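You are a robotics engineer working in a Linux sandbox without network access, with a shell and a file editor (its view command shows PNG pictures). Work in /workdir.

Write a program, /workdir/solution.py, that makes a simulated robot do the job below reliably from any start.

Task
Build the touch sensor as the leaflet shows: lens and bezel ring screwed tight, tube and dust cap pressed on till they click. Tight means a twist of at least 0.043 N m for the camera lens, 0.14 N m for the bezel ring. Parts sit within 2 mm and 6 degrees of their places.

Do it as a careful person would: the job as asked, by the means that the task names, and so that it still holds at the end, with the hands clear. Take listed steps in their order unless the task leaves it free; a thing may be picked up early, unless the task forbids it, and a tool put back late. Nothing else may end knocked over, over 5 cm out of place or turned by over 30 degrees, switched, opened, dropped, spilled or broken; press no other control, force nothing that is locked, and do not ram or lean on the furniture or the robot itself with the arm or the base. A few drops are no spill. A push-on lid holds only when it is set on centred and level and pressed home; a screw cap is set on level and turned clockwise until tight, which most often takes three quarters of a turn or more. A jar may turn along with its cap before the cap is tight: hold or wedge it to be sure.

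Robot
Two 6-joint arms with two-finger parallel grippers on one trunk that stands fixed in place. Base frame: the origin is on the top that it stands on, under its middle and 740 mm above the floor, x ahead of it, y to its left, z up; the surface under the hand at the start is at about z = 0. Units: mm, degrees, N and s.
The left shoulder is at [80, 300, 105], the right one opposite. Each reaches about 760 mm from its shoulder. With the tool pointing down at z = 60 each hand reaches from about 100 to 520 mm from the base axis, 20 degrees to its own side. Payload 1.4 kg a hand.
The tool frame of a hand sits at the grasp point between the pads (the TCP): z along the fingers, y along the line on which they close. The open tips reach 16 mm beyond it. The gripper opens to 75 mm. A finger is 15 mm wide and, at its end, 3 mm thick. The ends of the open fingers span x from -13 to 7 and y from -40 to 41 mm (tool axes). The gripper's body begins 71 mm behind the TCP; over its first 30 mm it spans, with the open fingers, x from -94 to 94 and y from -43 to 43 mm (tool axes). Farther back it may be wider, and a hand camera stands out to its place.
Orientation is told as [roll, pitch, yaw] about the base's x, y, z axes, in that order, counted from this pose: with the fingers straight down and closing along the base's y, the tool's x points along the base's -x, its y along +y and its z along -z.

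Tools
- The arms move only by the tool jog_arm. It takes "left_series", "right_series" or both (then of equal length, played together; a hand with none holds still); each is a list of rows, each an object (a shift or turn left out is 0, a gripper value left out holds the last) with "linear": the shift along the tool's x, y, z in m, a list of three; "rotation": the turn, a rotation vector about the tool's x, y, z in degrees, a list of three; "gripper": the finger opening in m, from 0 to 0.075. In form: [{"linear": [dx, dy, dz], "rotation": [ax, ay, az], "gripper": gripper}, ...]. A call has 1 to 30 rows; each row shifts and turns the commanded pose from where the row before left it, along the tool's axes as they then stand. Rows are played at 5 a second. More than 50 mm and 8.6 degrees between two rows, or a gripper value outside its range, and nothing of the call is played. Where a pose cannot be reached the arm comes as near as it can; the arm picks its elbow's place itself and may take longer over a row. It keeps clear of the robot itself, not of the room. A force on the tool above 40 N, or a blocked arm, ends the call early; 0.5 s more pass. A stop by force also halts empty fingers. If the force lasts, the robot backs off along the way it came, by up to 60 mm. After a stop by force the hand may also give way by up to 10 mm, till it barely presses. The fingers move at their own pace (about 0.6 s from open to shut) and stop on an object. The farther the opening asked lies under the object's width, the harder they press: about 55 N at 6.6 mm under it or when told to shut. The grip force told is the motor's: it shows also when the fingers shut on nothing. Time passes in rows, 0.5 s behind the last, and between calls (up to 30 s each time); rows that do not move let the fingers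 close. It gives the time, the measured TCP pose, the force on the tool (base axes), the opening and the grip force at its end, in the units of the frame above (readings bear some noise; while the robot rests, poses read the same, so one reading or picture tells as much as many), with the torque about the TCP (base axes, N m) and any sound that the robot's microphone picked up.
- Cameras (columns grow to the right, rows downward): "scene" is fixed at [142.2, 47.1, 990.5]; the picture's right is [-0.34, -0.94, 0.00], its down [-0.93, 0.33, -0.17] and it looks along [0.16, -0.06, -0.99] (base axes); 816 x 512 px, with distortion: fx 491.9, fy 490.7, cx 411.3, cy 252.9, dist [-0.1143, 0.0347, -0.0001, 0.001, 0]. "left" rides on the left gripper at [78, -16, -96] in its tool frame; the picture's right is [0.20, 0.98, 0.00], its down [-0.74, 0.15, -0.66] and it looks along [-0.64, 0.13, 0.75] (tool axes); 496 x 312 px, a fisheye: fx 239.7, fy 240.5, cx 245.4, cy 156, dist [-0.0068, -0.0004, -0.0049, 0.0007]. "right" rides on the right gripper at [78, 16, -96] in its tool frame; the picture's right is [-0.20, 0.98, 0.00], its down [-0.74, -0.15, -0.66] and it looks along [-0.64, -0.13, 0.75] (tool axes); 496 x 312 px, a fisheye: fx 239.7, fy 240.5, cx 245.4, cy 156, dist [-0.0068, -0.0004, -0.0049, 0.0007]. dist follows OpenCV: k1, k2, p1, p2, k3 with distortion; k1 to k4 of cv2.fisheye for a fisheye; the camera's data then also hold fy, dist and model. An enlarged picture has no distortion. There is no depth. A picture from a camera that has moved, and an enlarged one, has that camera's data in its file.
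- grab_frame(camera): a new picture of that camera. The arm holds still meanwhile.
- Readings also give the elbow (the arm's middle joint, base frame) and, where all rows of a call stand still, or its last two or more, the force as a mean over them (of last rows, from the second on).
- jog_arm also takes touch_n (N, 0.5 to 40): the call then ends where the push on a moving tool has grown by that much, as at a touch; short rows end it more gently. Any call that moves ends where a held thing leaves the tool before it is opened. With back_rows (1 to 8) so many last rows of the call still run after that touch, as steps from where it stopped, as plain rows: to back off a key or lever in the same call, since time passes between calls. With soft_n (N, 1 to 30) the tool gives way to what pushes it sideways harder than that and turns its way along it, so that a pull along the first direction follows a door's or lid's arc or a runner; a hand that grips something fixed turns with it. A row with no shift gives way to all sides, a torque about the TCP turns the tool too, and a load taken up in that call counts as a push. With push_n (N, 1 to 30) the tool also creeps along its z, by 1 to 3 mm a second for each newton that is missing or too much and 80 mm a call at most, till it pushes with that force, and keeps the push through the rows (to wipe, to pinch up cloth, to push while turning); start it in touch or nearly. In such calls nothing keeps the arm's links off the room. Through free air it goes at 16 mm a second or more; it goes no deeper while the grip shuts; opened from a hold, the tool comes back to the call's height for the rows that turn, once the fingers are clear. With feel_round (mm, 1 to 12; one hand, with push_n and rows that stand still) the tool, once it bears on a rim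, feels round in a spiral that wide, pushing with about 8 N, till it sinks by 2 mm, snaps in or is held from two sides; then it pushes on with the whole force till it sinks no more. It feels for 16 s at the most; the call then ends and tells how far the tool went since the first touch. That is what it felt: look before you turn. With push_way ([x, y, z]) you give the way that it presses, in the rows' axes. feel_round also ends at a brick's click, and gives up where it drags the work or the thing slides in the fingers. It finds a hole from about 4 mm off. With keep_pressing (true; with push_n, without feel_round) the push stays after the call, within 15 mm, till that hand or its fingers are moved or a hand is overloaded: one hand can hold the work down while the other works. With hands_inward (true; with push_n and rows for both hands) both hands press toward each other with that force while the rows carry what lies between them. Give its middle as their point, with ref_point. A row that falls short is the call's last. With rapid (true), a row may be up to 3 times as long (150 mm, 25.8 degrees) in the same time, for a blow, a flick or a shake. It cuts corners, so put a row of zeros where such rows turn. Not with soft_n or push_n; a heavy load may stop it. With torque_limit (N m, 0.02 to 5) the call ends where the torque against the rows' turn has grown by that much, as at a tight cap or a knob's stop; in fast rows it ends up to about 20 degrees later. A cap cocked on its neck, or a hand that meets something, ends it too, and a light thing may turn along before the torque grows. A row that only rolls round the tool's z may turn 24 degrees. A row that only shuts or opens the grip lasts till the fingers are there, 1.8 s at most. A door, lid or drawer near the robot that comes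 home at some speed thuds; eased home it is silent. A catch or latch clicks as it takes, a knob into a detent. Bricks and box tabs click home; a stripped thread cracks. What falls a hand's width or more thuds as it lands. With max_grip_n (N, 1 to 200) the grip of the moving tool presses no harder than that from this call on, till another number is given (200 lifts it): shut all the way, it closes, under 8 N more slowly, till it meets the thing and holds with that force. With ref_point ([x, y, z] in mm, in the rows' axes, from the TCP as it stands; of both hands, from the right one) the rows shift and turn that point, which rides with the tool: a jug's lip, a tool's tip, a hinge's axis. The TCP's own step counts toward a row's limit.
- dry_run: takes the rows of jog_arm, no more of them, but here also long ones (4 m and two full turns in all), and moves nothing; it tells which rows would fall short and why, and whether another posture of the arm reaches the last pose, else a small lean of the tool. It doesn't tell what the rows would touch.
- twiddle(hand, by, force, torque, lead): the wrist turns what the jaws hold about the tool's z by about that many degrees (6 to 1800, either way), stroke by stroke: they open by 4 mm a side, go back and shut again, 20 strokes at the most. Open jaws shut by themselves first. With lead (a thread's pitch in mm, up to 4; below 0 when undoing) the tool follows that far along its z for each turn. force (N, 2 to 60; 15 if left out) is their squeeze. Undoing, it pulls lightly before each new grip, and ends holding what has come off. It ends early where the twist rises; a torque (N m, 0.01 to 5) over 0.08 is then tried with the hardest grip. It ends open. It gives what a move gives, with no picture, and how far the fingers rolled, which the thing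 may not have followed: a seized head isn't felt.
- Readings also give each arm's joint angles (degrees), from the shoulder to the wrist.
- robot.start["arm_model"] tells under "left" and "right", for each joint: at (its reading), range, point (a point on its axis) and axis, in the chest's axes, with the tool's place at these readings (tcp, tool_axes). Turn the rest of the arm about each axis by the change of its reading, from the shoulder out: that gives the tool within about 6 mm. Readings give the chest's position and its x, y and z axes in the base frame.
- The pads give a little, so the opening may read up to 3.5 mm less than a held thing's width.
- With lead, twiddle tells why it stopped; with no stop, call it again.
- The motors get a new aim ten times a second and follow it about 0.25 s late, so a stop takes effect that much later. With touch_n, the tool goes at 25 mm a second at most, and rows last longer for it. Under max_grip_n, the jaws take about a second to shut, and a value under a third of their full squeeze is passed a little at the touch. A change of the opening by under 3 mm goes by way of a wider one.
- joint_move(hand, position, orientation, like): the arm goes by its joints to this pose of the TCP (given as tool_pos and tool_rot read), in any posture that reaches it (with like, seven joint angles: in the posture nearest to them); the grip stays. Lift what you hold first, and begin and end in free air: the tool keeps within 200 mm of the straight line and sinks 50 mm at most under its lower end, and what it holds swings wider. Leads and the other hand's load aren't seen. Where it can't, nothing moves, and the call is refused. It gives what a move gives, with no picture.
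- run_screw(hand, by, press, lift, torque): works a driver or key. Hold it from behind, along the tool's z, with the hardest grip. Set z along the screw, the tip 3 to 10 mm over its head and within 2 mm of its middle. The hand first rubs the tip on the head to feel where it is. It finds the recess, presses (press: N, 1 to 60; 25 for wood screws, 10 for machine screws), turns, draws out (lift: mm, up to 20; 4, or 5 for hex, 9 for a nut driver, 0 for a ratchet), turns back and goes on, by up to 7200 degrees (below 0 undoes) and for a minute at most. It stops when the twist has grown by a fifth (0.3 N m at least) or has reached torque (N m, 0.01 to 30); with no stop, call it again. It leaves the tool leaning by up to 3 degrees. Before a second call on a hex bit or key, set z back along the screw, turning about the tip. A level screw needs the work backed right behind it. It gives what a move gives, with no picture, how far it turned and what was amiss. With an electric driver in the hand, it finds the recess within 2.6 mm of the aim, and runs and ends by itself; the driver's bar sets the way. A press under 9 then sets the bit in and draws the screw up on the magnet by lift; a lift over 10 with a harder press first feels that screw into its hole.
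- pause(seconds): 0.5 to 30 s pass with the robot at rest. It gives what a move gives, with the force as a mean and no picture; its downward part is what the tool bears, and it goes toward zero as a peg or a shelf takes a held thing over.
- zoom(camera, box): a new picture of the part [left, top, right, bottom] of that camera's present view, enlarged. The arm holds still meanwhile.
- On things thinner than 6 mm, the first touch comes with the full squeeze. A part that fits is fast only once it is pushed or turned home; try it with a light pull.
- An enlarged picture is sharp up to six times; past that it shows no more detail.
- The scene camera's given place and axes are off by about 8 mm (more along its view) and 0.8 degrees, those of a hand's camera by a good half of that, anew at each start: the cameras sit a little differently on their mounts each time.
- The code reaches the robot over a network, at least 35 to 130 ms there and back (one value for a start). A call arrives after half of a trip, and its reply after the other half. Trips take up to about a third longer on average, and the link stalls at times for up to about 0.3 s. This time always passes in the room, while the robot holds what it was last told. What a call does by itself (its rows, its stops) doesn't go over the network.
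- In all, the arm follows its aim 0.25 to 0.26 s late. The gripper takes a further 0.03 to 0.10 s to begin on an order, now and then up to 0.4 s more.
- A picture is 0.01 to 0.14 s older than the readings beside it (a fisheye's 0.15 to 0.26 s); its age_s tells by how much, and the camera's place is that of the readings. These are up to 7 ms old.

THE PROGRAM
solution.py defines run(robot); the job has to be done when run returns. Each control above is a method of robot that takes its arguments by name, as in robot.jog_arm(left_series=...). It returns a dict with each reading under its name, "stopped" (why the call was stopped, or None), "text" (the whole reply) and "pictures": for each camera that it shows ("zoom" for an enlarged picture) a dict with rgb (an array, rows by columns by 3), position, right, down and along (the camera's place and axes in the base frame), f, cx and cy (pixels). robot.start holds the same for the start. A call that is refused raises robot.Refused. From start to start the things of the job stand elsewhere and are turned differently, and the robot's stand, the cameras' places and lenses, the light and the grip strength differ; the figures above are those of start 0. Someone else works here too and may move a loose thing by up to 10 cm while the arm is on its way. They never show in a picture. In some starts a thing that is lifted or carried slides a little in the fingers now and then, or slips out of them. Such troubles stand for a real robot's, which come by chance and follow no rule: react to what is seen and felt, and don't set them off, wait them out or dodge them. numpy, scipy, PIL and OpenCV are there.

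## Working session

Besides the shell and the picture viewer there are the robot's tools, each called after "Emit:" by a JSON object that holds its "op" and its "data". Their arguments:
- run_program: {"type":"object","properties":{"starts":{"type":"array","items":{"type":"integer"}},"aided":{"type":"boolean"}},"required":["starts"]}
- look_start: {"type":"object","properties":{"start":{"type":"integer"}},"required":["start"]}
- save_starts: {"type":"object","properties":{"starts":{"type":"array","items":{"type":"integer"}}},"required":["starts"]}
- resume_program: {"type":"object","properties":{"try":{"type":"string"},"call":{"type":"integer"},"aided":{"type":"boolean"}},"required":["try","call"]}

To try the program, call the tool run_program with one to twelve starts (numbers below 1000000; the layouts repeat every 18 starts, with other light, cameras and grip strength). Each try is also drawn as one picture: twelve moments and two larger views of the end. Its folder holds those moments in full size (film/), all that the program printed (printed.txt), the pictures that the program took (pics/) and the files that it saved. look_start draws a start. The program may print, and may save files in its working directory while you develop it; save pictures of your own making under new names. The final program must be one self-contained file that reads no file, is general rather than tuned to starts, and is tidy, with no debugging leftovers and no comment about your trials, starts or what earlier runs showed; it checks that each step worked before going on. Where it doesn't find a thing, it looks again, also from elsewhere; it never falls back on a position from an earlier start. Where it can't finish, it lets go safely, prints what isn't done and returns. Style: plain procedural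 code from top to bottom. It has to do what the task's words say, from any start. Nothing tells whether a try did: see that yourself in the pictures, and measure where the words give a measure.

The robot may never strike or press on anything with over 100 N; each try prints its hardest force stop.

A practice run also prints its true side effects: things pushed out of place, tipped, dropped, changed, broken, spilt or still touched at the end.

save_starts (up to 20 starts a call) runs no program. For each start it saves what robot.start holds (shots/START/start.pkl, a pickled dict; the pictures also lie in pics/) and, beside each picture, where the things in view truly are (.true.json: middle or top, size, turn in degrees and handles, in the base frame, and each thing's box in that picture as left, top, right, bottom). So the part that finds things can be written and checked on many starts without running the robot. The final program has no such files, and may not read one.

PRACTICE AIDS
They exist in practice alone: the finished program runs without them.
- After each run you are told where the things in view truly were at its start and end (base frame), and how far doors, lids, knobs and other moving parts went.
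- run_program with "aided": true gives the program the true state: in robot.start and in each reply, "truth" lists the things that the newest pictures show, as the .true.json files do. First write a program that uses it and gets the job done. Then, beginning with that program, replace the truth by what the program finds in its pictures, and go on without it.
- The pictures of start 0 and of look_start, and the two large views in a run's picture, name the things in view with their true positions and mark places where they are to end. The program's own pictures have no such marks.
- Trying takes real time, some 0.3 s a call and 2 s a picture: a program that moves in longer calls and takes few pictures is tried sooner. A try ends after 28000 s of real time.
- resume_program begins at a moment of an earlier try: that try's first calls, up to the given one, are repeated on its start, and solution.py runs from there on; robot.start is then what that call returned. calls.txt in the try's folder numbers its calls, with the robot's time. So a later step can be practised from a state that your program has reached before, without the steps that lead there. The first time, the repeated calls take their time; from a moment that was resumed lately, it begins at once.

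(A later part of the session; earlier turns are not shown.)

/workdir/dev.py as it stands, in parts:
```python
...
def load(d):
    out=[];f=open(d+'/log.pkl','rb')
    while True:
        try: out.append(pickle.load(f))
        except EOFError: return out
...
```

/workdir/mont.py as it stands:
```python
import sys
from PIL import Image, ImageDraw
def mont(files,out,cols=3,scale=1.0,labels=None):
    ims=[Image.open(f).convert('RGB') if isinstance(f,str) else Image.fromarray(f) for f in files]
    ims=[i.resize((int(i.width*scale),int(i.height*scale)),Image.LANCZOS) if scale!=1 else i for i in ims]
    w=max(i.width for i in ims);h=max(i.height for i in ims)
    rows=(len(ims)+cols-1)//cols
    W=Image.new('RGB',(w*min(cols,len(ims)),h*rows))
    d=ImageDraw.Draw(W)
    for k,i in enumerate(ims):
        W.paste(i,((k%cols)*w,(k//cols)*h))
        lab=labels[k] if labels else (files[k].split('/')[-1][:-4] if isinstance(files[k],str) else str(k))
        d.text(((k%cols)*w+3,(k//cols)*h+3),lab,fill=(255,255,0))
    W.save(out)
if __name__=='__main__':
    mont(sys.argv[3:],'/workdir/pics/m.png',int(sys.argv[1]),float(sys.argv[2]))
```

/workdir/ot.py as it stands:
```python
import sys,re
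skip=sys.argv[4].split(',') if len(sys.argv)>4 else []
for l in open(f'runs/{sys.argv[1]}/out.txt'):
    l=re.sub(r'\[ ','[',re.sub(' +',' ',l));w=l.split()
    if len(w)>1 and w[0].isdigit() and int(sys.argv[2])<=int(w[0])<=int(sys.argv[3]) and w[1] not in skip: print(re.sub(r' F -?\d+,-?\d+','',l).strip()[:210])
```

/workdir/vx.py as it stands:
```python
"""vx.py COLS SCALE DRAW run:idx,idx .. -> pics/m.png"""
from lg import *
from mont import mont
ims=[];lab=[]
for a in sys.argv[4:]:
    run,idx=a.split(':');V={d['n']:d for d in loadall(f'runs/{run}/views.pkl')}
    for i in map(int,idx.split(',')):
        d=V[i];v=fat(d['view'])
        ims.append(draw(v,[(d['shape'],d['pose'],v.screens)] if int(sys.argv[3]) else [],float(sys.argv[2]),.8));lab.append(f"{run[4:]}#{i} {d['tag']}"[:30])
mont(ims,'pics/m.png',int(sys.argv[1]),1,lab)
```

```bash
cd /workdir && python - <<'EOF'
import json,glob,numpy as np
for k in range(18):
    fs=glob.glob(f'shots/{k}/pics/*scene.true.json')
    T=json.load(open(fs[0]));T=T if isinstance(T,list) else T.get('things',T)
    s=''
    for t in T:
        c=t['centre'];r=[np.hypot(c[0]-60,c[1]-y) for y in (300,-300)]
        if min(r)<150 or min(r)>430: s+=f" {t['name']} {c[:2]} yaw {t['yaw']} r {r[0]:.0f}/{r[1]:.0f};" if t['name'].split()[-1] in('foot','board','ring','disc','dome','lens','tube','cap') else ''
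    print(k,s)
EOF
python ot.py 020_start16 0 260 settled,lying,mount | cut -c1-200 | head -70; cat dr.py
```

```text
0  bezel ring [463.0, -118.0] yaw 176.0 r 581/442;
1 
2 
3  light ring [135.0, 193.0] yaw 51.0 r 131/499; gel dome [416.0, 5.0] yaw 56.0 r 462/469; dust cap [148.0, -188.0] yaw 41.0 r 496/142;
4 
5  light ring [419.0, 41.0] yaw 89.0 r 443/495;
6  gel dome [433.0, -25.0] yaw -92.0 r 495/463;
7  camera board [208.0, -312.0] yaw -152.0 r 630/148; gel dome [65.0, 164.0] yaw -4.0 r 136/464; bezel ring [-39.0, 198.0] yaw -19.0 r 142/508;
8  sensor tube [145.0, 239.0] yaw -74.0 r 105/546;
9  camera board [138.0, 195.0] yaw -19.0 r 131/501; acrylic disc [189.0, -228.0] yaw -132.0 r 544/148; sensor tube [409.0, -7.0] yaw -62.0 r 465/456;
10  camera board [436.0, -53.0] yaw -37.0 r 516/450;
11 
12 
13  sensor foot [379.0, -6.0] yaw -36.0 r 442/434;
14  sensor foot [420.0, 18.0] yaw -176.0 r 457/480; bezel ring [204.0, -304.0] yaw 104.0 r 621/144;
15  light ring [443.0, -13.0] yaw -179.0 r 495/479;
16  camera board [131.0, 354.0] yaw 26.0 r 89/658; camera lens [188.0, 329.0] yaw -112.0 r 131/642;
17  light ring [170.0, 224.0] yaw -169.0 r 134/535;
24 scene foot [262. 50.] 1.05 False
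24 recognise foot 12 [13. 9.2 -7. 0.1 0.2 11.7] 0.57 #0
24 mark foot [1.5 -0.5]
24 scene board [138. 348.] 0.32 False
24 recognise board 12 [-0.9 4.1 0.3 -0. 0.1 28.3] 0.53 #1
24 mark board [1.5 -0.5]
24 scene lens [188. 318.] 0.74 False
24 recognise lens 12 [2.8 4.9 4.2 0. -0. -0. ] 0.55 #2
24 scene tube [296. 214.] 0.97 False
24 recognise tube 12 [0.3 -0.2 -1.1 0.3 -0. 0. ] 0.55 #3
24 scene ring [386. 350.] 0.94 False
24 recognise ring 12 [3.7 4.6 -5.2 0.1 -0. 0. ] 0.59 #4
24 scene disc [162. 112.] 1.09 False
24 recognise disc 12 [-0.5 -2.2 0.7 -0. 0. 0. ] 0.52 #5
24 scene dome [156. -40.] 1.13 False
24 recognise dome 12 [6.3 8.7 -6.8 0.1 -0. 0. ] 0.66 #6
24 scene bezel [224. -82.] 0.84 False
24 recognise bezel 12 [12.4 12.7 -8.4 0.3 -0.1 -0. ] 0.65 #7
24 scene cap [502. 16.] 0.07 False
24 scene cap [152. -176.] 0.04 False
24 scene cap [560. 196.] 0.03 False
24 scene cap [524. 48.] 0.02 False
41 scene cap [560. 196.] 0.03 False
41 scene cap [158. -162.] 0.01 False
41 scene cap [564. 318.] 0.01 False
41 scene cap [182. -192.] 0.01 False
52 candidate cap [532. 2.] 0.05
52 candidate cap [506. 30.] 0.04
52 candidate cap [558. -26.] 0.04
52 candidate cap [478. 56.] 0.01
52 candidate cap [618. 266.] 0.01
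58 candidate cap [516. -34.] 0.04
58 candidate cap [610. 278.] 0.02
58 candidate cap [550. -52.] 0.01
58 candidate cap [616. 240.] 0.01
58 candidate cap [522. -78.] 0.00
64 candidate cap [570. -38.] 0.07
64 candidate cap [540. -14.] 0.06
64 candidate cap [604. -56.] 0.06
64 candidate cap [516. 16.] 0.01
64 candidate cap [614. 314.] 0.01
69 candidate cap [200. -250.] 0.20
69 candidate cap [190. -206.] 0.12
69 candidate cap [542. -22.] 0.12
69 candidate cap [164. -234.] 0.02
69 candidate cap [602. 304.] 0.02
76 candidate cap [528. -30.] 0.08
76 candidate cap [568. -54.] 0.07
76 candidate cap [164. -236.] 0.03
76 candidate cap [192. -210.] 0.03
76 candidate cap [596. -80.] 0.02
89 candidate cap [150. 368.] 0.01
89 candidate cap [186. 344.] 0.00
89 candidate cap [150. 330.] 0.00
89 candidate cap [172. 422.] 0.00
89 candidate cap [170. 288.] 0.00
100 candidate cap [190. -222.] 0.85
100 recognise cap 14 [4.9 17.7 -9.4 -2.3 -0.2 0. ] 0.74 #8
100 ===== board | 131,354 z0 y26 t0 y12
100 foot spot [271. 53.9] 1 [272. 52.] 4.01 105.45 | 131,354 z0 y26 t0 y12
108 NOTE dry_run ["left hand would fall short: row 1 (row 1: the arm would meet the robot's body; short by 89.0 mm and 17.0 degrees; no clear posture reaches the last pose from here)"] | 131,354 z0 y2
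108 NOTE dry_run ["left hand would fall short: row 1 (row 1: the arm would meet the robot's body; short by 103.0 mm and 20.0 degrees; no clear posture reaches the last pose from here)"] | 131,354 z0 y
108 NOTE dry_run ["left hand would fall short: row 1 (row 1: the arm would meet the robot's body; short by 72.0 mm and 14.0 degrees; no clear posture reaches the last pose from here; it doe"] | 131,35
108 NOTE dry_run ["left hand would fall short: row 1 (row 1: the arm would meet the robot's body; short by 49.0 mm and 11.0 degrees; no clear posture reaches the last pose from here; it doe"] | 131,35
108 NOTE dry_run ["left hand would fall short: row 1 (row 1: the arm would meet the robot's body; short by 22.0 mm and 6.0 degrees; no clear posture reaches the last pose from here; it does"] | 131,35
108 NOTE dry_run ["left hand would fall short: row 1 (row 1: the arm would meet the robot's body; short by 67.0 mm and 41.0 degrees; no clear posture reaches the last pose from here)"] | 131,354 z0 y2
108 NOTE dry_run ["left hand would fall short: row 1 (row 1: the arm would meet the robot's body; short by 67.0 mm and 42.0 degrees; no clear posture reaches the last pose from here)"] | 131,354 z0 y2
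108 NOTE dry_run ["left hand would fall short: row 1 (row 1: the arm would meet the robot's body; short by 115.0 mm and 25.0 degrees; no clear posture reaches the last pose from here)"] | 131,354 z0 y
108 NOTE dry_run ["left hand would fall short: row 1 (row 1: the arm would meet the robot's body; short by 64.0 mm and 40.0 degrees; no clear posture reaches the last pose from here)"] | 131,354 z0 y2
108 NOTE dry_run ["left hand would fall short: row 1 (row 1: the arm would meet the robot's body; short by 73.0 mm and 16.0 degrees; no clear posture reaches the last pose from here)"] | 131,354 z0 y2
"""dr.py RUN_startK t0 t1 [every]: dry runs as stances"""
from lg import *
import re
run=sys.argv[1];A=setup(int(run.split('start')[1]));n=0;t=0
for control,k,rep,aim in loadall(f'runs/{run}/log.pkl'):
    if 't' in rep: t=rep['t']
    if control=='dry_run' and float(sys.argv[2])<=t<=float(sys.argv[3]):
        h=list(k)[0].split('_')[0];arm=A[h];P=chain(arm,aim[h])[0];S=[]
        for r in list(k.values())[0]:
            P=P@frame(np.array(r['linear'])*1000,turn(r['rotation']));S.append(stance(arm,P))
        txt=[b for a,b in rep.items() if 'short' in a];n+=1
        if n%int((sys.argv[4:] or [1])[0]): continue
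        f=lambda s:' '.join(f'{x:.0f}' for x in s)
        if txt:
            rows=[int(x) for x in re.findall(r'\d+',txt[0].split('(')[0])];m=re.search(r'row \d+: (.*?); short by ([\d.]+) mm and ([\d.]+) deg\w+;? ?(.*)',txt[0])
            print(f'{t:.0f}',h[0],'last',f(S[-1]),('' if len(S)==1 else f'| bad {rows[0]}-{rows[-1]}/{len(S)} at {f(S[rows[0]-1][:6])}'),'|',m.group(1)[-12:],m.group(2),m.group(3),m.group(4)[:8],m.group(4).split('turned by')[-1][:20] if 'turned' in m.group(4) else '')
        else: print(f'{t:.0f}',h[0],'last',f(S[-1]),'ok',len(S))Traceback (most recent call last):
  File "/workdir/ot.py", line 5, in <module>
    if len(w)>1 and w[0].isdigit() and int(sys.argv[2])<=int(w[0])<=int(sys.argv[3]) and w[1] not in skip: print(re.sub(r' F -?\d+,-?\d+','',l).strip()[:210])
                                                                                                           ~~~~~^^^^^^^^^^^^^^^^^^^^^^^^^^^^^^^^^^^^^^^^^^^^^^
BrokenPipeError: [Errno 32] Broken pipe
```

View /workdir/runs/020_start16/pics/000_scene.png

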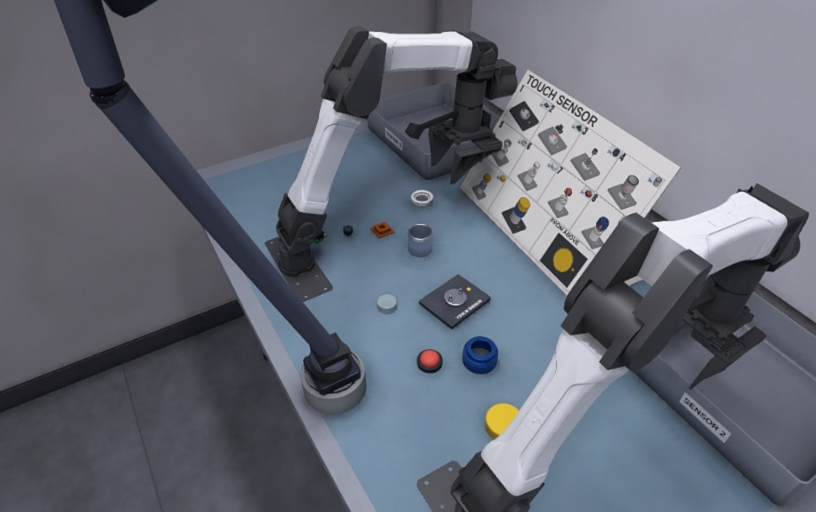

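```bash
cd /workdir && python ot.py 020_start16 100 400 settled,lying,mount,NOTE,candidate,scene 2>/dev/null | cut -c1-170 | head -40; python dr.py 020_start16 100 150 2>/dev/null | cut -c1-150 | head -90
```

```text
100 recognise cap 14 [4.9 17.7 -9.4 -2.3 -0.2 0. ] 0.74 #8
100 ===== board | 131,354 z0 y26 t0 y12
100 foot spot [271. 53.9] 1 [272. 52.] 4.01 105.45 | 131,354 z0 y26 t0 y12
112 grasp board left cost 25.41 twist -95.94 lean -42 margin 0 rows 28 | 131,354 z0 y26 t0 y12
124 recognise board 14 [-9.1 -5.7 -10.2 -0.6 -2.9 0.3] 0.62 #9 | 131,354 z0 y26 t0 y12
124 mark board [1.5 -0.5] | 131,354 z0 y26 t0 y12
131 PRINT board: no hand can get to the board | 131,354 z0 y26 t0 y12
145 recognise board 12 [-0.9 4.3 0.1 -0. 0.1 28.4] 0.52 #10 | 131,354 z0 y26 t0 y12
145 mark board [1.5 -0.5] | 131,354 z0 y26 t0 y12
145 foot spot [271. 53.9] 1 [272. 52.] 4.01 105.45 | 131,354 z0 y26 t0 y12
152 PRINT board: no hand can get to the board | 131,354 z0 y26 t0 y12
152 recognise board 12 [-2.8 4.4 0.1 -0. 0.1 28.2] 0.52 #11 | 131,354 z0 y26 t0 y12
152 mark board [1.5 -0.5] | 131,354 z0 y26 t0 y12
152 foot spot [271. 53.9] 1 [272. 52.] 4.01 105.45 | 131,354 z0 y26 t0 y12
162 PRINT board: no hand can get to the board | 131,354 z0 y26 t0 y12
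162 recognise board 12 [-0.9 4.1 0.3 -0. 0.1 28.4] 0.52 #12 | 131,354 z0 y26 t0 y12
162 mark board [1.5 -0.5] | 131,354 z0 y26 t0 y12
162 foot spot [271. 53.9] 1 [272. 52.] 4.01 105.45 | 131,354 z0 y26 t0 y12
172 PRINT board: no hand can get to the board | 131,354 z0 y26 t0 y12
172 recognise board 12 [-0.9 4.2 0.2 -0. 0.1 28.3] 0.53 #13 | 131,354 z0 y26 t0 y12
172 mark board [1.5 -0.5] | 131,354 z0 y26 t0 y12
172 foot spot [271. 53.9] 1 [272. 52.] 4.01 105.45 | 131,354 z0 y26 t0 y12
183 PRINT board: no hand can get to the board | 131,354 z0 y26 t0 y12
183 recognise board 12 [-2.9 4.3 0.1 -0. 0.1 28.2] 0.54 #14 | 131,354 z0 y26 t0 y12
183 mark board [1.5 -0.5] | 131,354 z0 y26 t0 y12
183 foot spot [271. 53.9] 1 [272. 52.] 4.01 105.45 | 131,354 z0 y26 t0 y12
193 PRINT board: no hand can get to the board | 131,354 z0 y26 t0 y12
193 recognise board 12 [-2.8 4.4 0.1 -0. 0.1 28.2] 0.53 #15 | 131,354 z0 y26 t0 y12
193 mark board [1.5 -0.5] | 131,354 z0 y26 t0 y12
193 foot spot [271. 53.9] 1 [272. 52.] 4.01 105.45 | 131,354 z0 y26 t0 y12
204 PRINT board: no hand can get to the board | 131,354 z0 y26 t0 y12
204 recognise board 12 [-2.8 4.4 0. -0. 0.1 28.2] 0.53 #16 | 131,354 z0 y26 t0 y12
204 mark board [1.5 -0.5] | 131,354 z0 y26 t0 y12
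204 foot spot [271. 53.9] 1 [272. 52.] 4.01 105.45 | 131,354 z0 y26 t0 y12
214 PRINT board: no hand can get to the board | 131,354 z0 y26 t0 y12
214 recognise board 12 [-0.9 4.2 0.2 -0. 0.1 28.3] 0.54 #17 | 131,354 z0 y26 t0 y12
214 mark board [1.5 -0.5] | 131,354 z0 y26 t0 y12
214 foot spot [271. 53.9] 1 [272. 52.] 4.01 105.45 | 131,354 z0 y26 t0 y12
225 PRINT board: no hand can get to the board | 131,354 z0 y26 t0 y12
225 recognise board 12 [-2.8 4.5 -0. -0. 0.1 28.2] 0.53 #18 | 131,354 z0 y26 t0 y12
103 r last 245 -71 130 1 -1 -1 0 ok 18
108 l last 86 34 22 -6 -0 -0 0  | robot's body 89.0 17.0 no clear 
108 l last 84 34 22 -6 0 -12 -0  | robot's body 103.0 20.0 no clear 
108 l last 89 34 22 -6 -0 12 -0  | robot's body 72.0 14.0 no clear  [-14.0, 26.0, 0.0] 
108 l last 91 34 21 -6 0 24 0  | robot's body 49.0 11.0 no clear  [-7.0, 13.0, 0.0] d
108 l last 93 34 21 -6 0 33 0  | robot's body 22.0 6.0 no clear  [-13.0, 5.0, 6.0] d
108 l last 86 33 22 -94 -0 12 -0  | robot's body 67.0 41.0 no clear 
108 l last 86 34 22 -96 0 0 0  | robot's body 67.0 42.0 no clear 
108 l last 81 35 21 -6 -0 -24 0  | robot's body 115.0 25.0 no clear 
108 l last 86 31 21 -93 -0 24 -0  | robot's body 64.0 40.0 no clear 
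108 l last 86 34 22 84 -0 0 -0  | robot's body 73.0 16.0 no clear 
108 l last 86 33 22 86 -0 -12 0  | robot's body 73.0 16.0 no clear 
108 l last 86 31 21 87 -0 -24 0  | robot's body 74.0 18.0 no clear 
108 l last 86 30 21 -92 0 33 0  | robot's body 61.0 37.0 no clear 
108 l last 94 34 19 -5 0 42 0 ok 1
108 l last 101 34 19 -5 2 22 0 | bad 12-12/12 at 101 34 19 -5 2 22 | robot's body 27.0 4.0 no clear  [-14.0, 4.0, 4.0] d
108 l last 101 34 19 -5 2 22 0  | robot's body 44.0 10.0 no clear  [-14.0, 4.0, 4.0] d
108 l last 87 36 22 -97 0 -12 -0  | robot's body 66.0 41.0 no clear 
108 l last 86 29 19 -91 0 42 0  | robot's body 53.0 32.0 no clear  [-11.0, 20.0, 20.0]
108 l last 87 36 22 83 0 12 0  | robot's body 72.0 16.0 no clear 
108 l last 87 37 21 81 -0 24 -0  | robot's body 72.0 19.0 no clear 
108 l last 87 38 21 80 -0 33 -0  | robot's body 72.0 20.0 no clear 
108 l last 87 39 19 79 -0 42 -0  | robot's body 71.0 22.0 no clear 
112 l last 93 34 22 -6 -0 -0 0  | robot's body 85.0 16.0 no clear 
112 l last 91 34 22 -6 -0 -12 0  | robot's body 98.0 20.0 no clear 
112 l last 96 34 22 -6 -0 12 -0  | robot's body 67.0 13.0 no clear  [-28.0, 9.0, 4.0] d
112 l last 98 34 21 -6 0 24 0  | robot's body 41.0 9.0 no clear  [-14.0, 5.0, 4.0] d
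112 l last 100 34 21 -6 0 33 0 ok 1
112 l last 100 34 21 -5 1 23 0 | bad 12-13/13 at 114 33 42 -5 1 19 | robot's body 5.0 0.0 no clear  [-14.0, 5.0, 4.0] d
112 l last 100 34 21 -5 1 23 0  | robot's body 42.0 10.0 no clear  [-14.0, 5.0, 4.0] d
112 l last 93 33 22 -94 -0 12 -0  | robot's body 31.0 19.0 no clear  [-7.0, 13.0, 3.0] d
112 l last 93 34 22 -96 0 0 0  | robot's body 33.0 20.0 no clear  [-14.0, 26.0, 0.0] 
112 l last 88 35 21 -6 -0 -24 0  | robot's body 110.0 24.0 no clear 
112 l last 93 31 21 -93 0 24 0  | robot's body 26.0 16.0 no clear  [-6.0, 12.0, 6.0] d
112 l last 93 34 22 84 -0 0 -0  | robot's body 33.0 8.0 no clear  [-14.0, 26.0, 0.0] 
112 l last 93 33 22 86 -0 -12 0  | robot's body 41.0 9.0 no clear  [-14.0, 26.0, 6.0] 
112 l last 93 31 21 87 -0 -24 0  | robot's body 48.0 12.0 no clear  [-13.0, 24.0, 12.0]
112 l last 93 30 21 -92 -0 33 -0  | robot's body 12.0 8.0 no clear  [-6.0, 11.0, 8.0] d
112 l last 101 34 19 -5 0 42 0 ok 1
112 l last 101 34 19 -5 2 22 0 | bad 12-12/12 at 101 34 19 -5 2 22 | robot's body 27.0 4.0 no clear  [-14.0, 4.0, 4.0] d
112 l last 101 34 19 -5 2 22 0  | robot's body 44.0 10.0 no clear  [-14.0, 4.0, 4.0] d
112 l last 94 36 22 -97 -0 -12 0  | robot's body 32.0 20.0 no clear  [-14.0, 26.0, -6.0]
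112 l last 93 29 19 -91 0 42 0 ok 1
112 l last 93 29 19 -91 -0 42 -0 ok 15
124 l last 80 32 12 -93 2 40 1  | robot's body 47.0 0.0 no clear  [-6.0, 10.0, 10.0] 
126 l last 82 38 19 -9 0 -2 -0  | robot's body 80.0 82.0 no clear 
126 l last 84 38 17 -9 0 10 0  | robot's body 78.0 75.0 no clear 
126 l last 80 39 21 -10 0 -14 -0  | robot's body 82.0 87.0 no clear 
126 l last 85 38 15 -9 1 22 0  | robot's body 74.0 69.0 no clear  [-27.0, 9.0, 8.0] d
126 l last 86 38 13 -9 1 31 0  | robot's body 67.0 61.0 no clear  [-13.0, 5.0, 6.0] d
126 l last 86 37 11 -9 1 40 0  | robot's body 47.0 43.0 no clear  [-12.0, 5.0, 7.0] d
126 l last 80 36 20 -97 2 -1 -0  | robot's body 83.0 37.0 no clear 
126 l last 78 40 22 -11 0 -26 -0  | robot's body 84.0 94.0 no clear 
126 l last 77 34 18 -95 2 10 0  | robot's body 82.0 27.0 no clear 
126 l last 83 42 20 77 -2 -1 0  | robot's body 94.0 172.0 no clear 
126 l last 75 32 16 -93 2 22 0  | robot's body 82.0 16.0 no clear 
126 l last 83 39 21 80 -2 -12 0  | robot's body 90.0 172.0 no clear 
126 l last 82 35 19 84 -2 -23 0  | robot's body 86.0 169.0 no clear 
126 l last 74 32 14 -93 2 31 1  | robot's body 82.0 9.0 no clear 
126 l last 73 31 12 -93 2 40 1  | robot's body 83.0 0.0 no clear 
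126 l last 82 41 20 -102 2 -12 -0  | robot's body 88.0 48.0 no clear 
126 l last 82 45 18 74 -1 10 -0  | robot's body 85.0 150.0 no clear 
126 l last 82 46 16 73 -0 22 -0  | robot's body 82.0 141.0 no clear 
126 l last 81 47 14 72 -0 31 -0  | robot's body 50.0 83.0 no clear 
126 l last 81 47 12 71 0 40 0  | robot's body 51.0 84.0 no clear 
131 l last 89 39 19 -10 0 -2 -0  | robot's body 80.0 81.0 no clear 
131 l last 91 38 17 -9 0 10 0  | robot's body 77.0 74.0 no clear  [-15.0, 26.0, 0.0] 
131 l last 87 39 21 -10 0 -14 -0  | robot's body 82.0 87.0 no clear 
131 l last 92 38 15 -9 1 22 0  | robot's body 71.0 67.0 no clear  [-27.0, 9.0, 8.0] d
131 l last 93 38 13 -9 1 31 0  | robot's body 59.0 54.0 no clear  [-13.0, 5.0, 6.0] d
131 l last 93 38 11 -9 1 40 0 ok 1
131 l last 95 37 13 -8 3 26 1 | bad 21-21/21 at 95 37 13 -8 3 26 | robot's body 29.0 4.0 no clear  [-13.0, 4.0, 5.0] d
131 l last 95 37 13 -8 3 26 1  | robot's body 69.0 63.0 no clear  [-13.0, 4.0, 5.0] d
131 l last 87 37 20 -98 2 -1 -0  | robot's body 62.0 28.0 no clear  [-15.0, 26.0, 0.0] 
131 l last 85 40 22 -11 0 -26 -0  | robot's body 83.0 93.0 no clear 
131 l last 84 34 18 -95 2 11 0  | robot's body 57.0 19.0 no clear  [-14.0, 26.0, 5.0] 
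131 l last 90 42 20 77 -2 -1 0  | robot's body 79.0 144.0 no clear 
131 l last 82 33 16 -94 2 22 0  | robot's body 54.0 11.0 no clear  [-14.0, 24.0, 11.0]
131 l last 90 39 21 80 -2 -12 0  | robot's body 72.0 137.0 no clear  [8.0, 28.0, 5.0] de
131 l last 89 35 19 84 -2 -23 1  | robot's body 68.0 133.0 no clear  [-14.0, 24.0, 12.0]
131 l last 81 32 14 -93 2 31 1  | robot's body 49.0 5.0 no clear  [-6.0, 11.0, 8.0] d
131 l last 80 32 12 -93 2 40 1  | robot's body 47.0 0.0 no clear  [-6.0, 10.0, 10.0] 
131 l last 89 41 20 -102 2 -12 -0  | robot's body 68.0 37.0 no clear  [-14.0, 26.0, -6.0]
131 l last 89 44 18 75 -1 10 -0  | robot's body 84.0 148.0 no clear 
131 l last 89 46 16 73 -0 22 -0  | robot's body 23.0 39.0 no clear 
131 l last 88 47 14 72 -0 31 -0  | robot's body 26.0 43.0 no clear 
131 l last 88 47 12 71 0 40 0  | robot's body 28.0 45.0 no clear 
138 l last 248 70 127 2 -0 -2 0 ok 28
148 l last 83 38 19 -8 0 -2 -0  | robot's body 95.0 19.0 no clear 
148 l last 85 38 18 -8 0 10 0  | robot's body 80.0 17.0 no clear 
```

```bash
cd /workdir && python ot.py 020_start17 0 330 settled,lying,mount,NOTE,candidate,scene 2>/dev/null | cut -c1-170 | tail -n +12 | head -40; cat m1.py | head -30
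```

```text
105 ===== board | 159,-286 z0 y102 t0 y-80
105 foot spot [241.4 -157.7] 1 [240. -148.] 4.07 84.73 | 159,-286 z0 y102 t0 y-80
114 grasp board right cost 32.29 twist -71.59 lean -33 margin 0 rows 24 | 159,-286 z0 y102 t0 y-80
125 recognise board 14 [1.5 8.5 -4.6 -0.4 0.1 -1.1] 0.57 #9 | 159,-286 z0 y102 t0 y-80
125 mark board [1.5 -0.5] | 159,-286 z0 y102 t0 y-80
129 recognise board 8 [3.6 2.1 1.5 0. -0.4 0.4] 0.54 #10 | 159,-286 z0 y102 t0 y-80
129 mark board [0.8 -0.5] | 159,-286 z0 y102 t0 y-80
131 recognise board 5 [1.3 -0.5 1.7 -1.3 0.1 0.1] 0.52 #11 | 159,-286 z0 y102 t0 y-80
131 mark board [1.4 -0.5] | 159,-286 z0 y102 t0 y-80
138 closed board 19.00 | 159,-286 z0 y104 t1 y-80
138 PRINT board: the fingers missed the board | 159,-286 z0 y104 t1 y-80
140 foot spot [241.4 -157.7] 1 [240. -148.] 4.07 84.73 | 159,-285 z0 y104 t0 y-80
151 PRINT board: no hand can get to the board | 159,-285 z0 y104 t0 y-80
167 foot spot [241.4 -157.7] 1 [240. -148.] 4.07 84.73 | 159,-285 z0 y104 t0 y-80
192 PRINT board: no hand can get to the board | 159,-285 z0 y104 t0 y-80
230 foot spot [241.4 -157.7] 1 [240. -148.] 4.07 84.73 | 159,-285 z0 y104 t0 y-80
284 PRINT board: no hand can get to the board | 159,-285 z0 y104 t0 y-80
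319 foot spot [241.4 -157.7] 1 [240. -148.] 4.07 84.73 | 159,-285 z0 y104 t0 y-80
import pickle,re,numpy as np,glob
rs=np.arange(200,59,-6);M={}
for k in range(9):
    for az,z,tw,lean,roll,ok,t in pickle.load(open(f'runs/019_start{k}/map.pkl','rb')):
        m=re.search(r'fall short: row ([\d, ]+)',t);bad=set(int(x)-2 for x in m.group(1).replace(',',' ').split()) if m else set()
        good=[o and i not in bad for i,o in enumerate(ok)]
        # innermost of the first run of good
        i0=good.index(True) if True in good else None
        if i0 is None: M[az,z,tw,lean,roll]=(999,' ');continue
        i=i0
        while i+1<len(good) and good[i+1]: i+=1
        M[az,z,tw,lean,roll]=(rs[i],'j' if i+1<len(ok) and not ok[i+1] else ' ')
pickle.dump(M,open('rmin.pkl','wb'))
if __name__=='__main__':
  for az in (0,30):
    print('az',az,'cols twist -120..120 for z=22 | z=50 | z=85')
    for lean in (-42,-28,-14,0,14,28,42):
        print(f'{lean:4d}',' | '.join(' '.join(f'{M[az,z,tw,lean,0][0]:3d}{M[az,z,tw,lean,0][1]}' for tw in range(-120,121,30)) for z in(22,50,85)))
  print('by az, z=22, lean 0 | -14| -28')
  for az in range(-120,121,30): print(f'{az:4d}',' | '.join(' '.join(f'{M[az,22,tw,l,0][0]:3d}{M[az,22,tw,l,0][1]}' for tw in range(-120,121,30)) for l in(0,-14,-28)))
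  print('roll az0 z22')
  for roll in(-15,15):
    for lean in (-28,-14,0,14,28): print(roll,lean,[int(M[0,22,tw,lean,roll][0]) for tw in(-120,-90,-60,60,90,120)])
```

```bash
cd /workdir && python m1.py; cat xr.py
```

```text
az 0 cols twist -120..120 for z=22 | z=50 | z=85
 -42 140  110   98   86   80   62   80  104  134  | 158  116   92   86   80   74   86  116  152  | 146  122   98  999  999  999  104  116  152 
 -28 158  116  104  110  104   74   80  122  152  | 152  122   92   98   98   68   92  122  152  | 152  122  104   86   86   86  104  116  152 
 -14 146  122  104  140  134   80   98  128  146  | 152  128  110  122  122   68  104  128  152  | 146  116  104   98   98   80  104  116  146 
   0 152  128  122  158  164   98  116  128  152  | 152  128  122  146  152   86  122  134  152  | 140  116  110  110  116   86  110  122  140 
  14 999  128  128  176  194  122  128  134  999  | 999  134  134  164  182   98  128  134  999  | 999  122  122  140  158   92  116  122  999 
  28 999  134  134  170  999  116  134  134  999  | 999  128  140  182  999  122  140  128  999  | 999  122j 128  158  200   98  122  122j 999 
  42 999  999  128  182  999  170  134  999  999  | 999  999  146  170  999  128  146  999  999  | 999  999  134  188  999  116  134  999  999 
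az 30 cols twist -120..120 for z=22 | z=50 | z=85
 -42 128  104   98   92   80   98  116  140  176  | 140  116   92   86   92   98  104  140  188  | 146  122   98  999  999  999  104  116  152 
 -28 128  116  104  110  104   98  116  140  188  | 152  122   92   98   98   98  104  134  182  | 152  122  104   86   86   86  104  116  152 
 -14 146  122  104  140  134  104  110  134  182  | 152  128  110  122  122   98  110  128  152  | 146  116  104   98   98   86  104  116  146 
   0 152  128  116  158  164  110  122  134  152  | 152  128  122  146  152   98  122  134  152  | 140  122  110  110  122   86  116  122  140 
  14 999  134  128  176  194  122  128  134  999  | 999  134  134  164  182   98  128  134  999  | 999  122  122  140  164   92  116  122  999 
  28 999  134  134  170  999  122  134  134  999  | 999  134  140  182  999  122  140  128  999  | 999  122j 128  158  200   98  128  122j 999 
  42 999  999  152  999  999  134  134  999  999  | 999  999  146  170  999  128  146  999  999  | 999  999  134  194  999  116  134  999  999 
by az, z=22, lean 0 | -14| -28
-120 999  146  116  999  999  999  152  158  176  | 999  140  104  999  999  999  999  158  999  | 999  134  104  999  999  999  999  164  999 
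 -90 182  170  999  158  164  128  158  170  188  | 188  170  999  999  999  128  152  170  188  | 194  999  999  999  999  122  152  170  194 
 -60 176  158  152  158  164   98  116  152  152  | 999  158  152  140  134   92  104  140  158  | 999  176  146  128  110   86   80  134  158 
 -30 152  134  116  158  164  104  116  128  152  | 188  140  116  140  134   86  104  128  146  | 188  146  116  110  104   74   74  122  134 
   0 152  128  122  158  164   98  116  128  152  | 146  122  104  140  134   80   98  128  146  | 158  116  104  110  104   74   80  122  152 
  30 152  128  116  158  164  110  122  134  152  | 146  122  104  140  134  104  110  134  182  | 128  116  104  110  104   98  116  140  188 
  60 152  146  122  158  164  134  152  158  176  | 152  134  104  140  134  128  146  158  999  | 152  134  104  110  104  128  146  158  999 
  90 182  164  158  158  164  128  158  164  182  | 188  164  146  140  134  122  152  170  188  | 194  164  146  116  104  122  146  164  194 
 120 176  158  152  158  164  104  116  146  152  | 999  158  146  140  134   86  122j 188j 200j | 999  158  146  128  104   86  170j 999  999 
roll az0 z22
-15 -28 [152, 110, 80, 92, 122, 140]
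-15 -14 [134, 110, 98, 98, 134, 152]
-15 0 [134, 116, 110, 122, 140, 152]
-15 14 [128, 116, 116, 134, 146, 999]
-15 28 [999, 110, 122, 140, 146, 999]
15 -28 [146, 116, 140, 80, 110, 146]
15 -14 [158, 122, 140, 98, 110, 134]
15 0 [158, 134, 128, 104, 116, 134]
15 14 [999, 140, 128, 116, 116, 122]
15 28 [999, 146, 134, 122, 110, 999]
import numpy as np,re,pickle,itertools
def run(G,robot,k,st):
    globals().update({k:v for k,v in G.items() if k not in('run',)})
    bot.robot, bot.reply, bot.sounds = robot, robot.start, ''
    bot.arms = [new_arm(hand, robot.start) for hand in HANDS]
    bot.places, bot.scene_places, bot.seats, bot.done = {}, {}, {}, []
    bot.mat, bot.fallen, bot.lost_at = np.ones(PLAN.shape[:2], bool), None, np.zeros(3)
    for arm in bot.arms: regain_step(arm);park(arm)
    arm=bot.arms[0];out=[]
    for az in [[-120],[-90],[-60],[-30],[0],[30],[60],[90],[120],[-140],[15],[45]][k]:
      travel(arm,pose_at(arm,260,float(np.clip(az,-40,60)),150))
      for z,tw,lean,roll in itertools.product((22,50,85,120),range(-120,121,30),(-42,-28,-14,0,14,28,42),(0,-15,15)):
        if roll and abs(tw)<60: continue
        R=turn([0,0,az+tw])@turn([roll,0,0])@turn([0,-lean,0])@DOWN
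        rs=np.r_[np.arange(200,59,-6)]
        poses=[pose_at(arm,200,az,150,tw)]+[frame((*(arm.base+r*along(az))[:2],z),R) for r in rs]
        ok=[allowed(arm,solve(arm,p),3.6) for p in poses[1:]]
        ps=[chain(arm,arm.aim)[0]]+poses;rows=[]
        for a,b in zip(ps,ps[1:]):
            s=inverse(a)@b;rows.append({'linear':(s[:3,3]/1000).tolist(),'rotation':turn_vector(s[:3,:3]).tolist()})
        try: t=robot.dry_run(left_series=rows)['text']
        except robot.Refused as e: t='REF'+str(e)
        out.append((az,z,tw,lean,roll,ok,t))
    pickle.dump(out,open('map.pkl','wb'))
```

```bash
cd /workdir && python vx.py 3 1 1 020_start17:9,10,11 020_start16:9 2>&1 | tail -3; grep -n "errors" runs/020_start1[67]/out.txt | cut -c1-200; python - <<'EOF'
import json,glob
for k in (16,34,52,17,35,53):
    for f in glob.glob(f'shots/{k}/pics/*.true.json'):
        T=json.load(open(f));T=T if isinstance(T,list) else T.get('things',T)
        print(k,f[-18:],[(t['name'],t['centre'],t['yaw']) for t in T if t['name'] in('camera board','camera lens')])
EOF
```

```text
runs/020_start16/out.txt:838:297 errors left [ 0.   0.2 -0.2  2.1  0.1 -1.3  0.4  0.3 -0.7  0.2  0.   0.2 -0.   0.  13.9  0.2  0.3]  | 131,354 z0 y26 t0 F 268,55 y12
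runs/020_start16/out.txt:839:297 errors right [-0.   0.2  0.1  1.2 -1.2  0.  -0.   0.  -0.3 -0.3 -0.1 -0.  -0.   0.   0.  -0.   0.1]  | 131,354 z0 y26 t0 F 268,55 y12
runs/020_start17/out.txt:378:1089 errors left [0. 0. 0. 0. 0. 0. 0. 0. 0. 0. 0. 0. 0. 0. 0. 0. 0.]  | 159,-285 z0 y104 t0 F 236,-153 y-80
runs/020_start17/out.txt:379:1089 errors right [-0.  -1.3 -0.2  2.  -2.2  1.9  0.9  0.7 -0.5 -0.   0.7  0.2  0.  -0.2  0.   0.   0.5]  | 159,-285 z0 y104 t0 F 236,-153 y-80
16 00_scene.true.json [('camera board', [131.0, 354.0, 8.0], 26.0), ('camera lens', [188.0, 329.0, 10.0], -112.0)]
16 00_right.true.json [('camera board', [131.0, 354.0, 8.0], 26.0), ('camera lens', [188.0, 329.0, 10.0], -112.0)]
16 000_left.true.json [('camera board', [131.0, 354.0, 8.0], 26.0), ('camera lens', [188.0, 329.0, 10.0], -112.0)]
34 00_scene.true.json [('camera lens', [188.0, 329.0, 10.0], -112.0)]
34 00_right.true.json [('camera lens', [188.0, 329.0, 10.0], -112.0)]
34 000_left.true.json [('camera lens', [188.0, 329.0, 10.0], -112.0)]
52 00_scene.true.json [('camera board', [131.0, 354.0, 8.0], 26.0), ('camera lens', [188.0, 329.0, 10.0], -112.0)]
52 00_right.true.json [('camera board', [131.0, 354.0, 8.0], 26.0), ('camera lens', [188.0, 329.0, 10.0], -112.0)]
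52 000_left.true.json [('camera board', [131.0, 354.0, 8.0], 26.0), ('camera lens', [188.0, 329.0, 10.0], -112.0)]
17 00_scene.true.json [('camera lens', [160.0, -2.0, 10.0], -153.0)]
17 00_right.true.json [('camera lens', [160.0, -2.0, 10.0], -153.0)]
17 000_left.true.json [('camera lens', [160.0, -2.0, 10.0], -153.0)]
35 00_scene.true.json [('camera lens', [160.0, -2.0, 10.0], -153.0)]
35 00_right.true.json [('camera lens', [160.0, -2.0, 10.0], -153.0)]
35 000_left.true.json [('camera lens', [160.0, -2.0, 10.0], -153.0)]
53 00_scene.true.json [('camera lens', [160.0, -2.0, 10.0], -153.0)]
53 00_right.true.json [('camera lens', [160.0, -2.0, 10.0], -153.0)]
53 000_left.true.json [('camera lens', [160.0, -2.0, 10.0], -153.0)]
```

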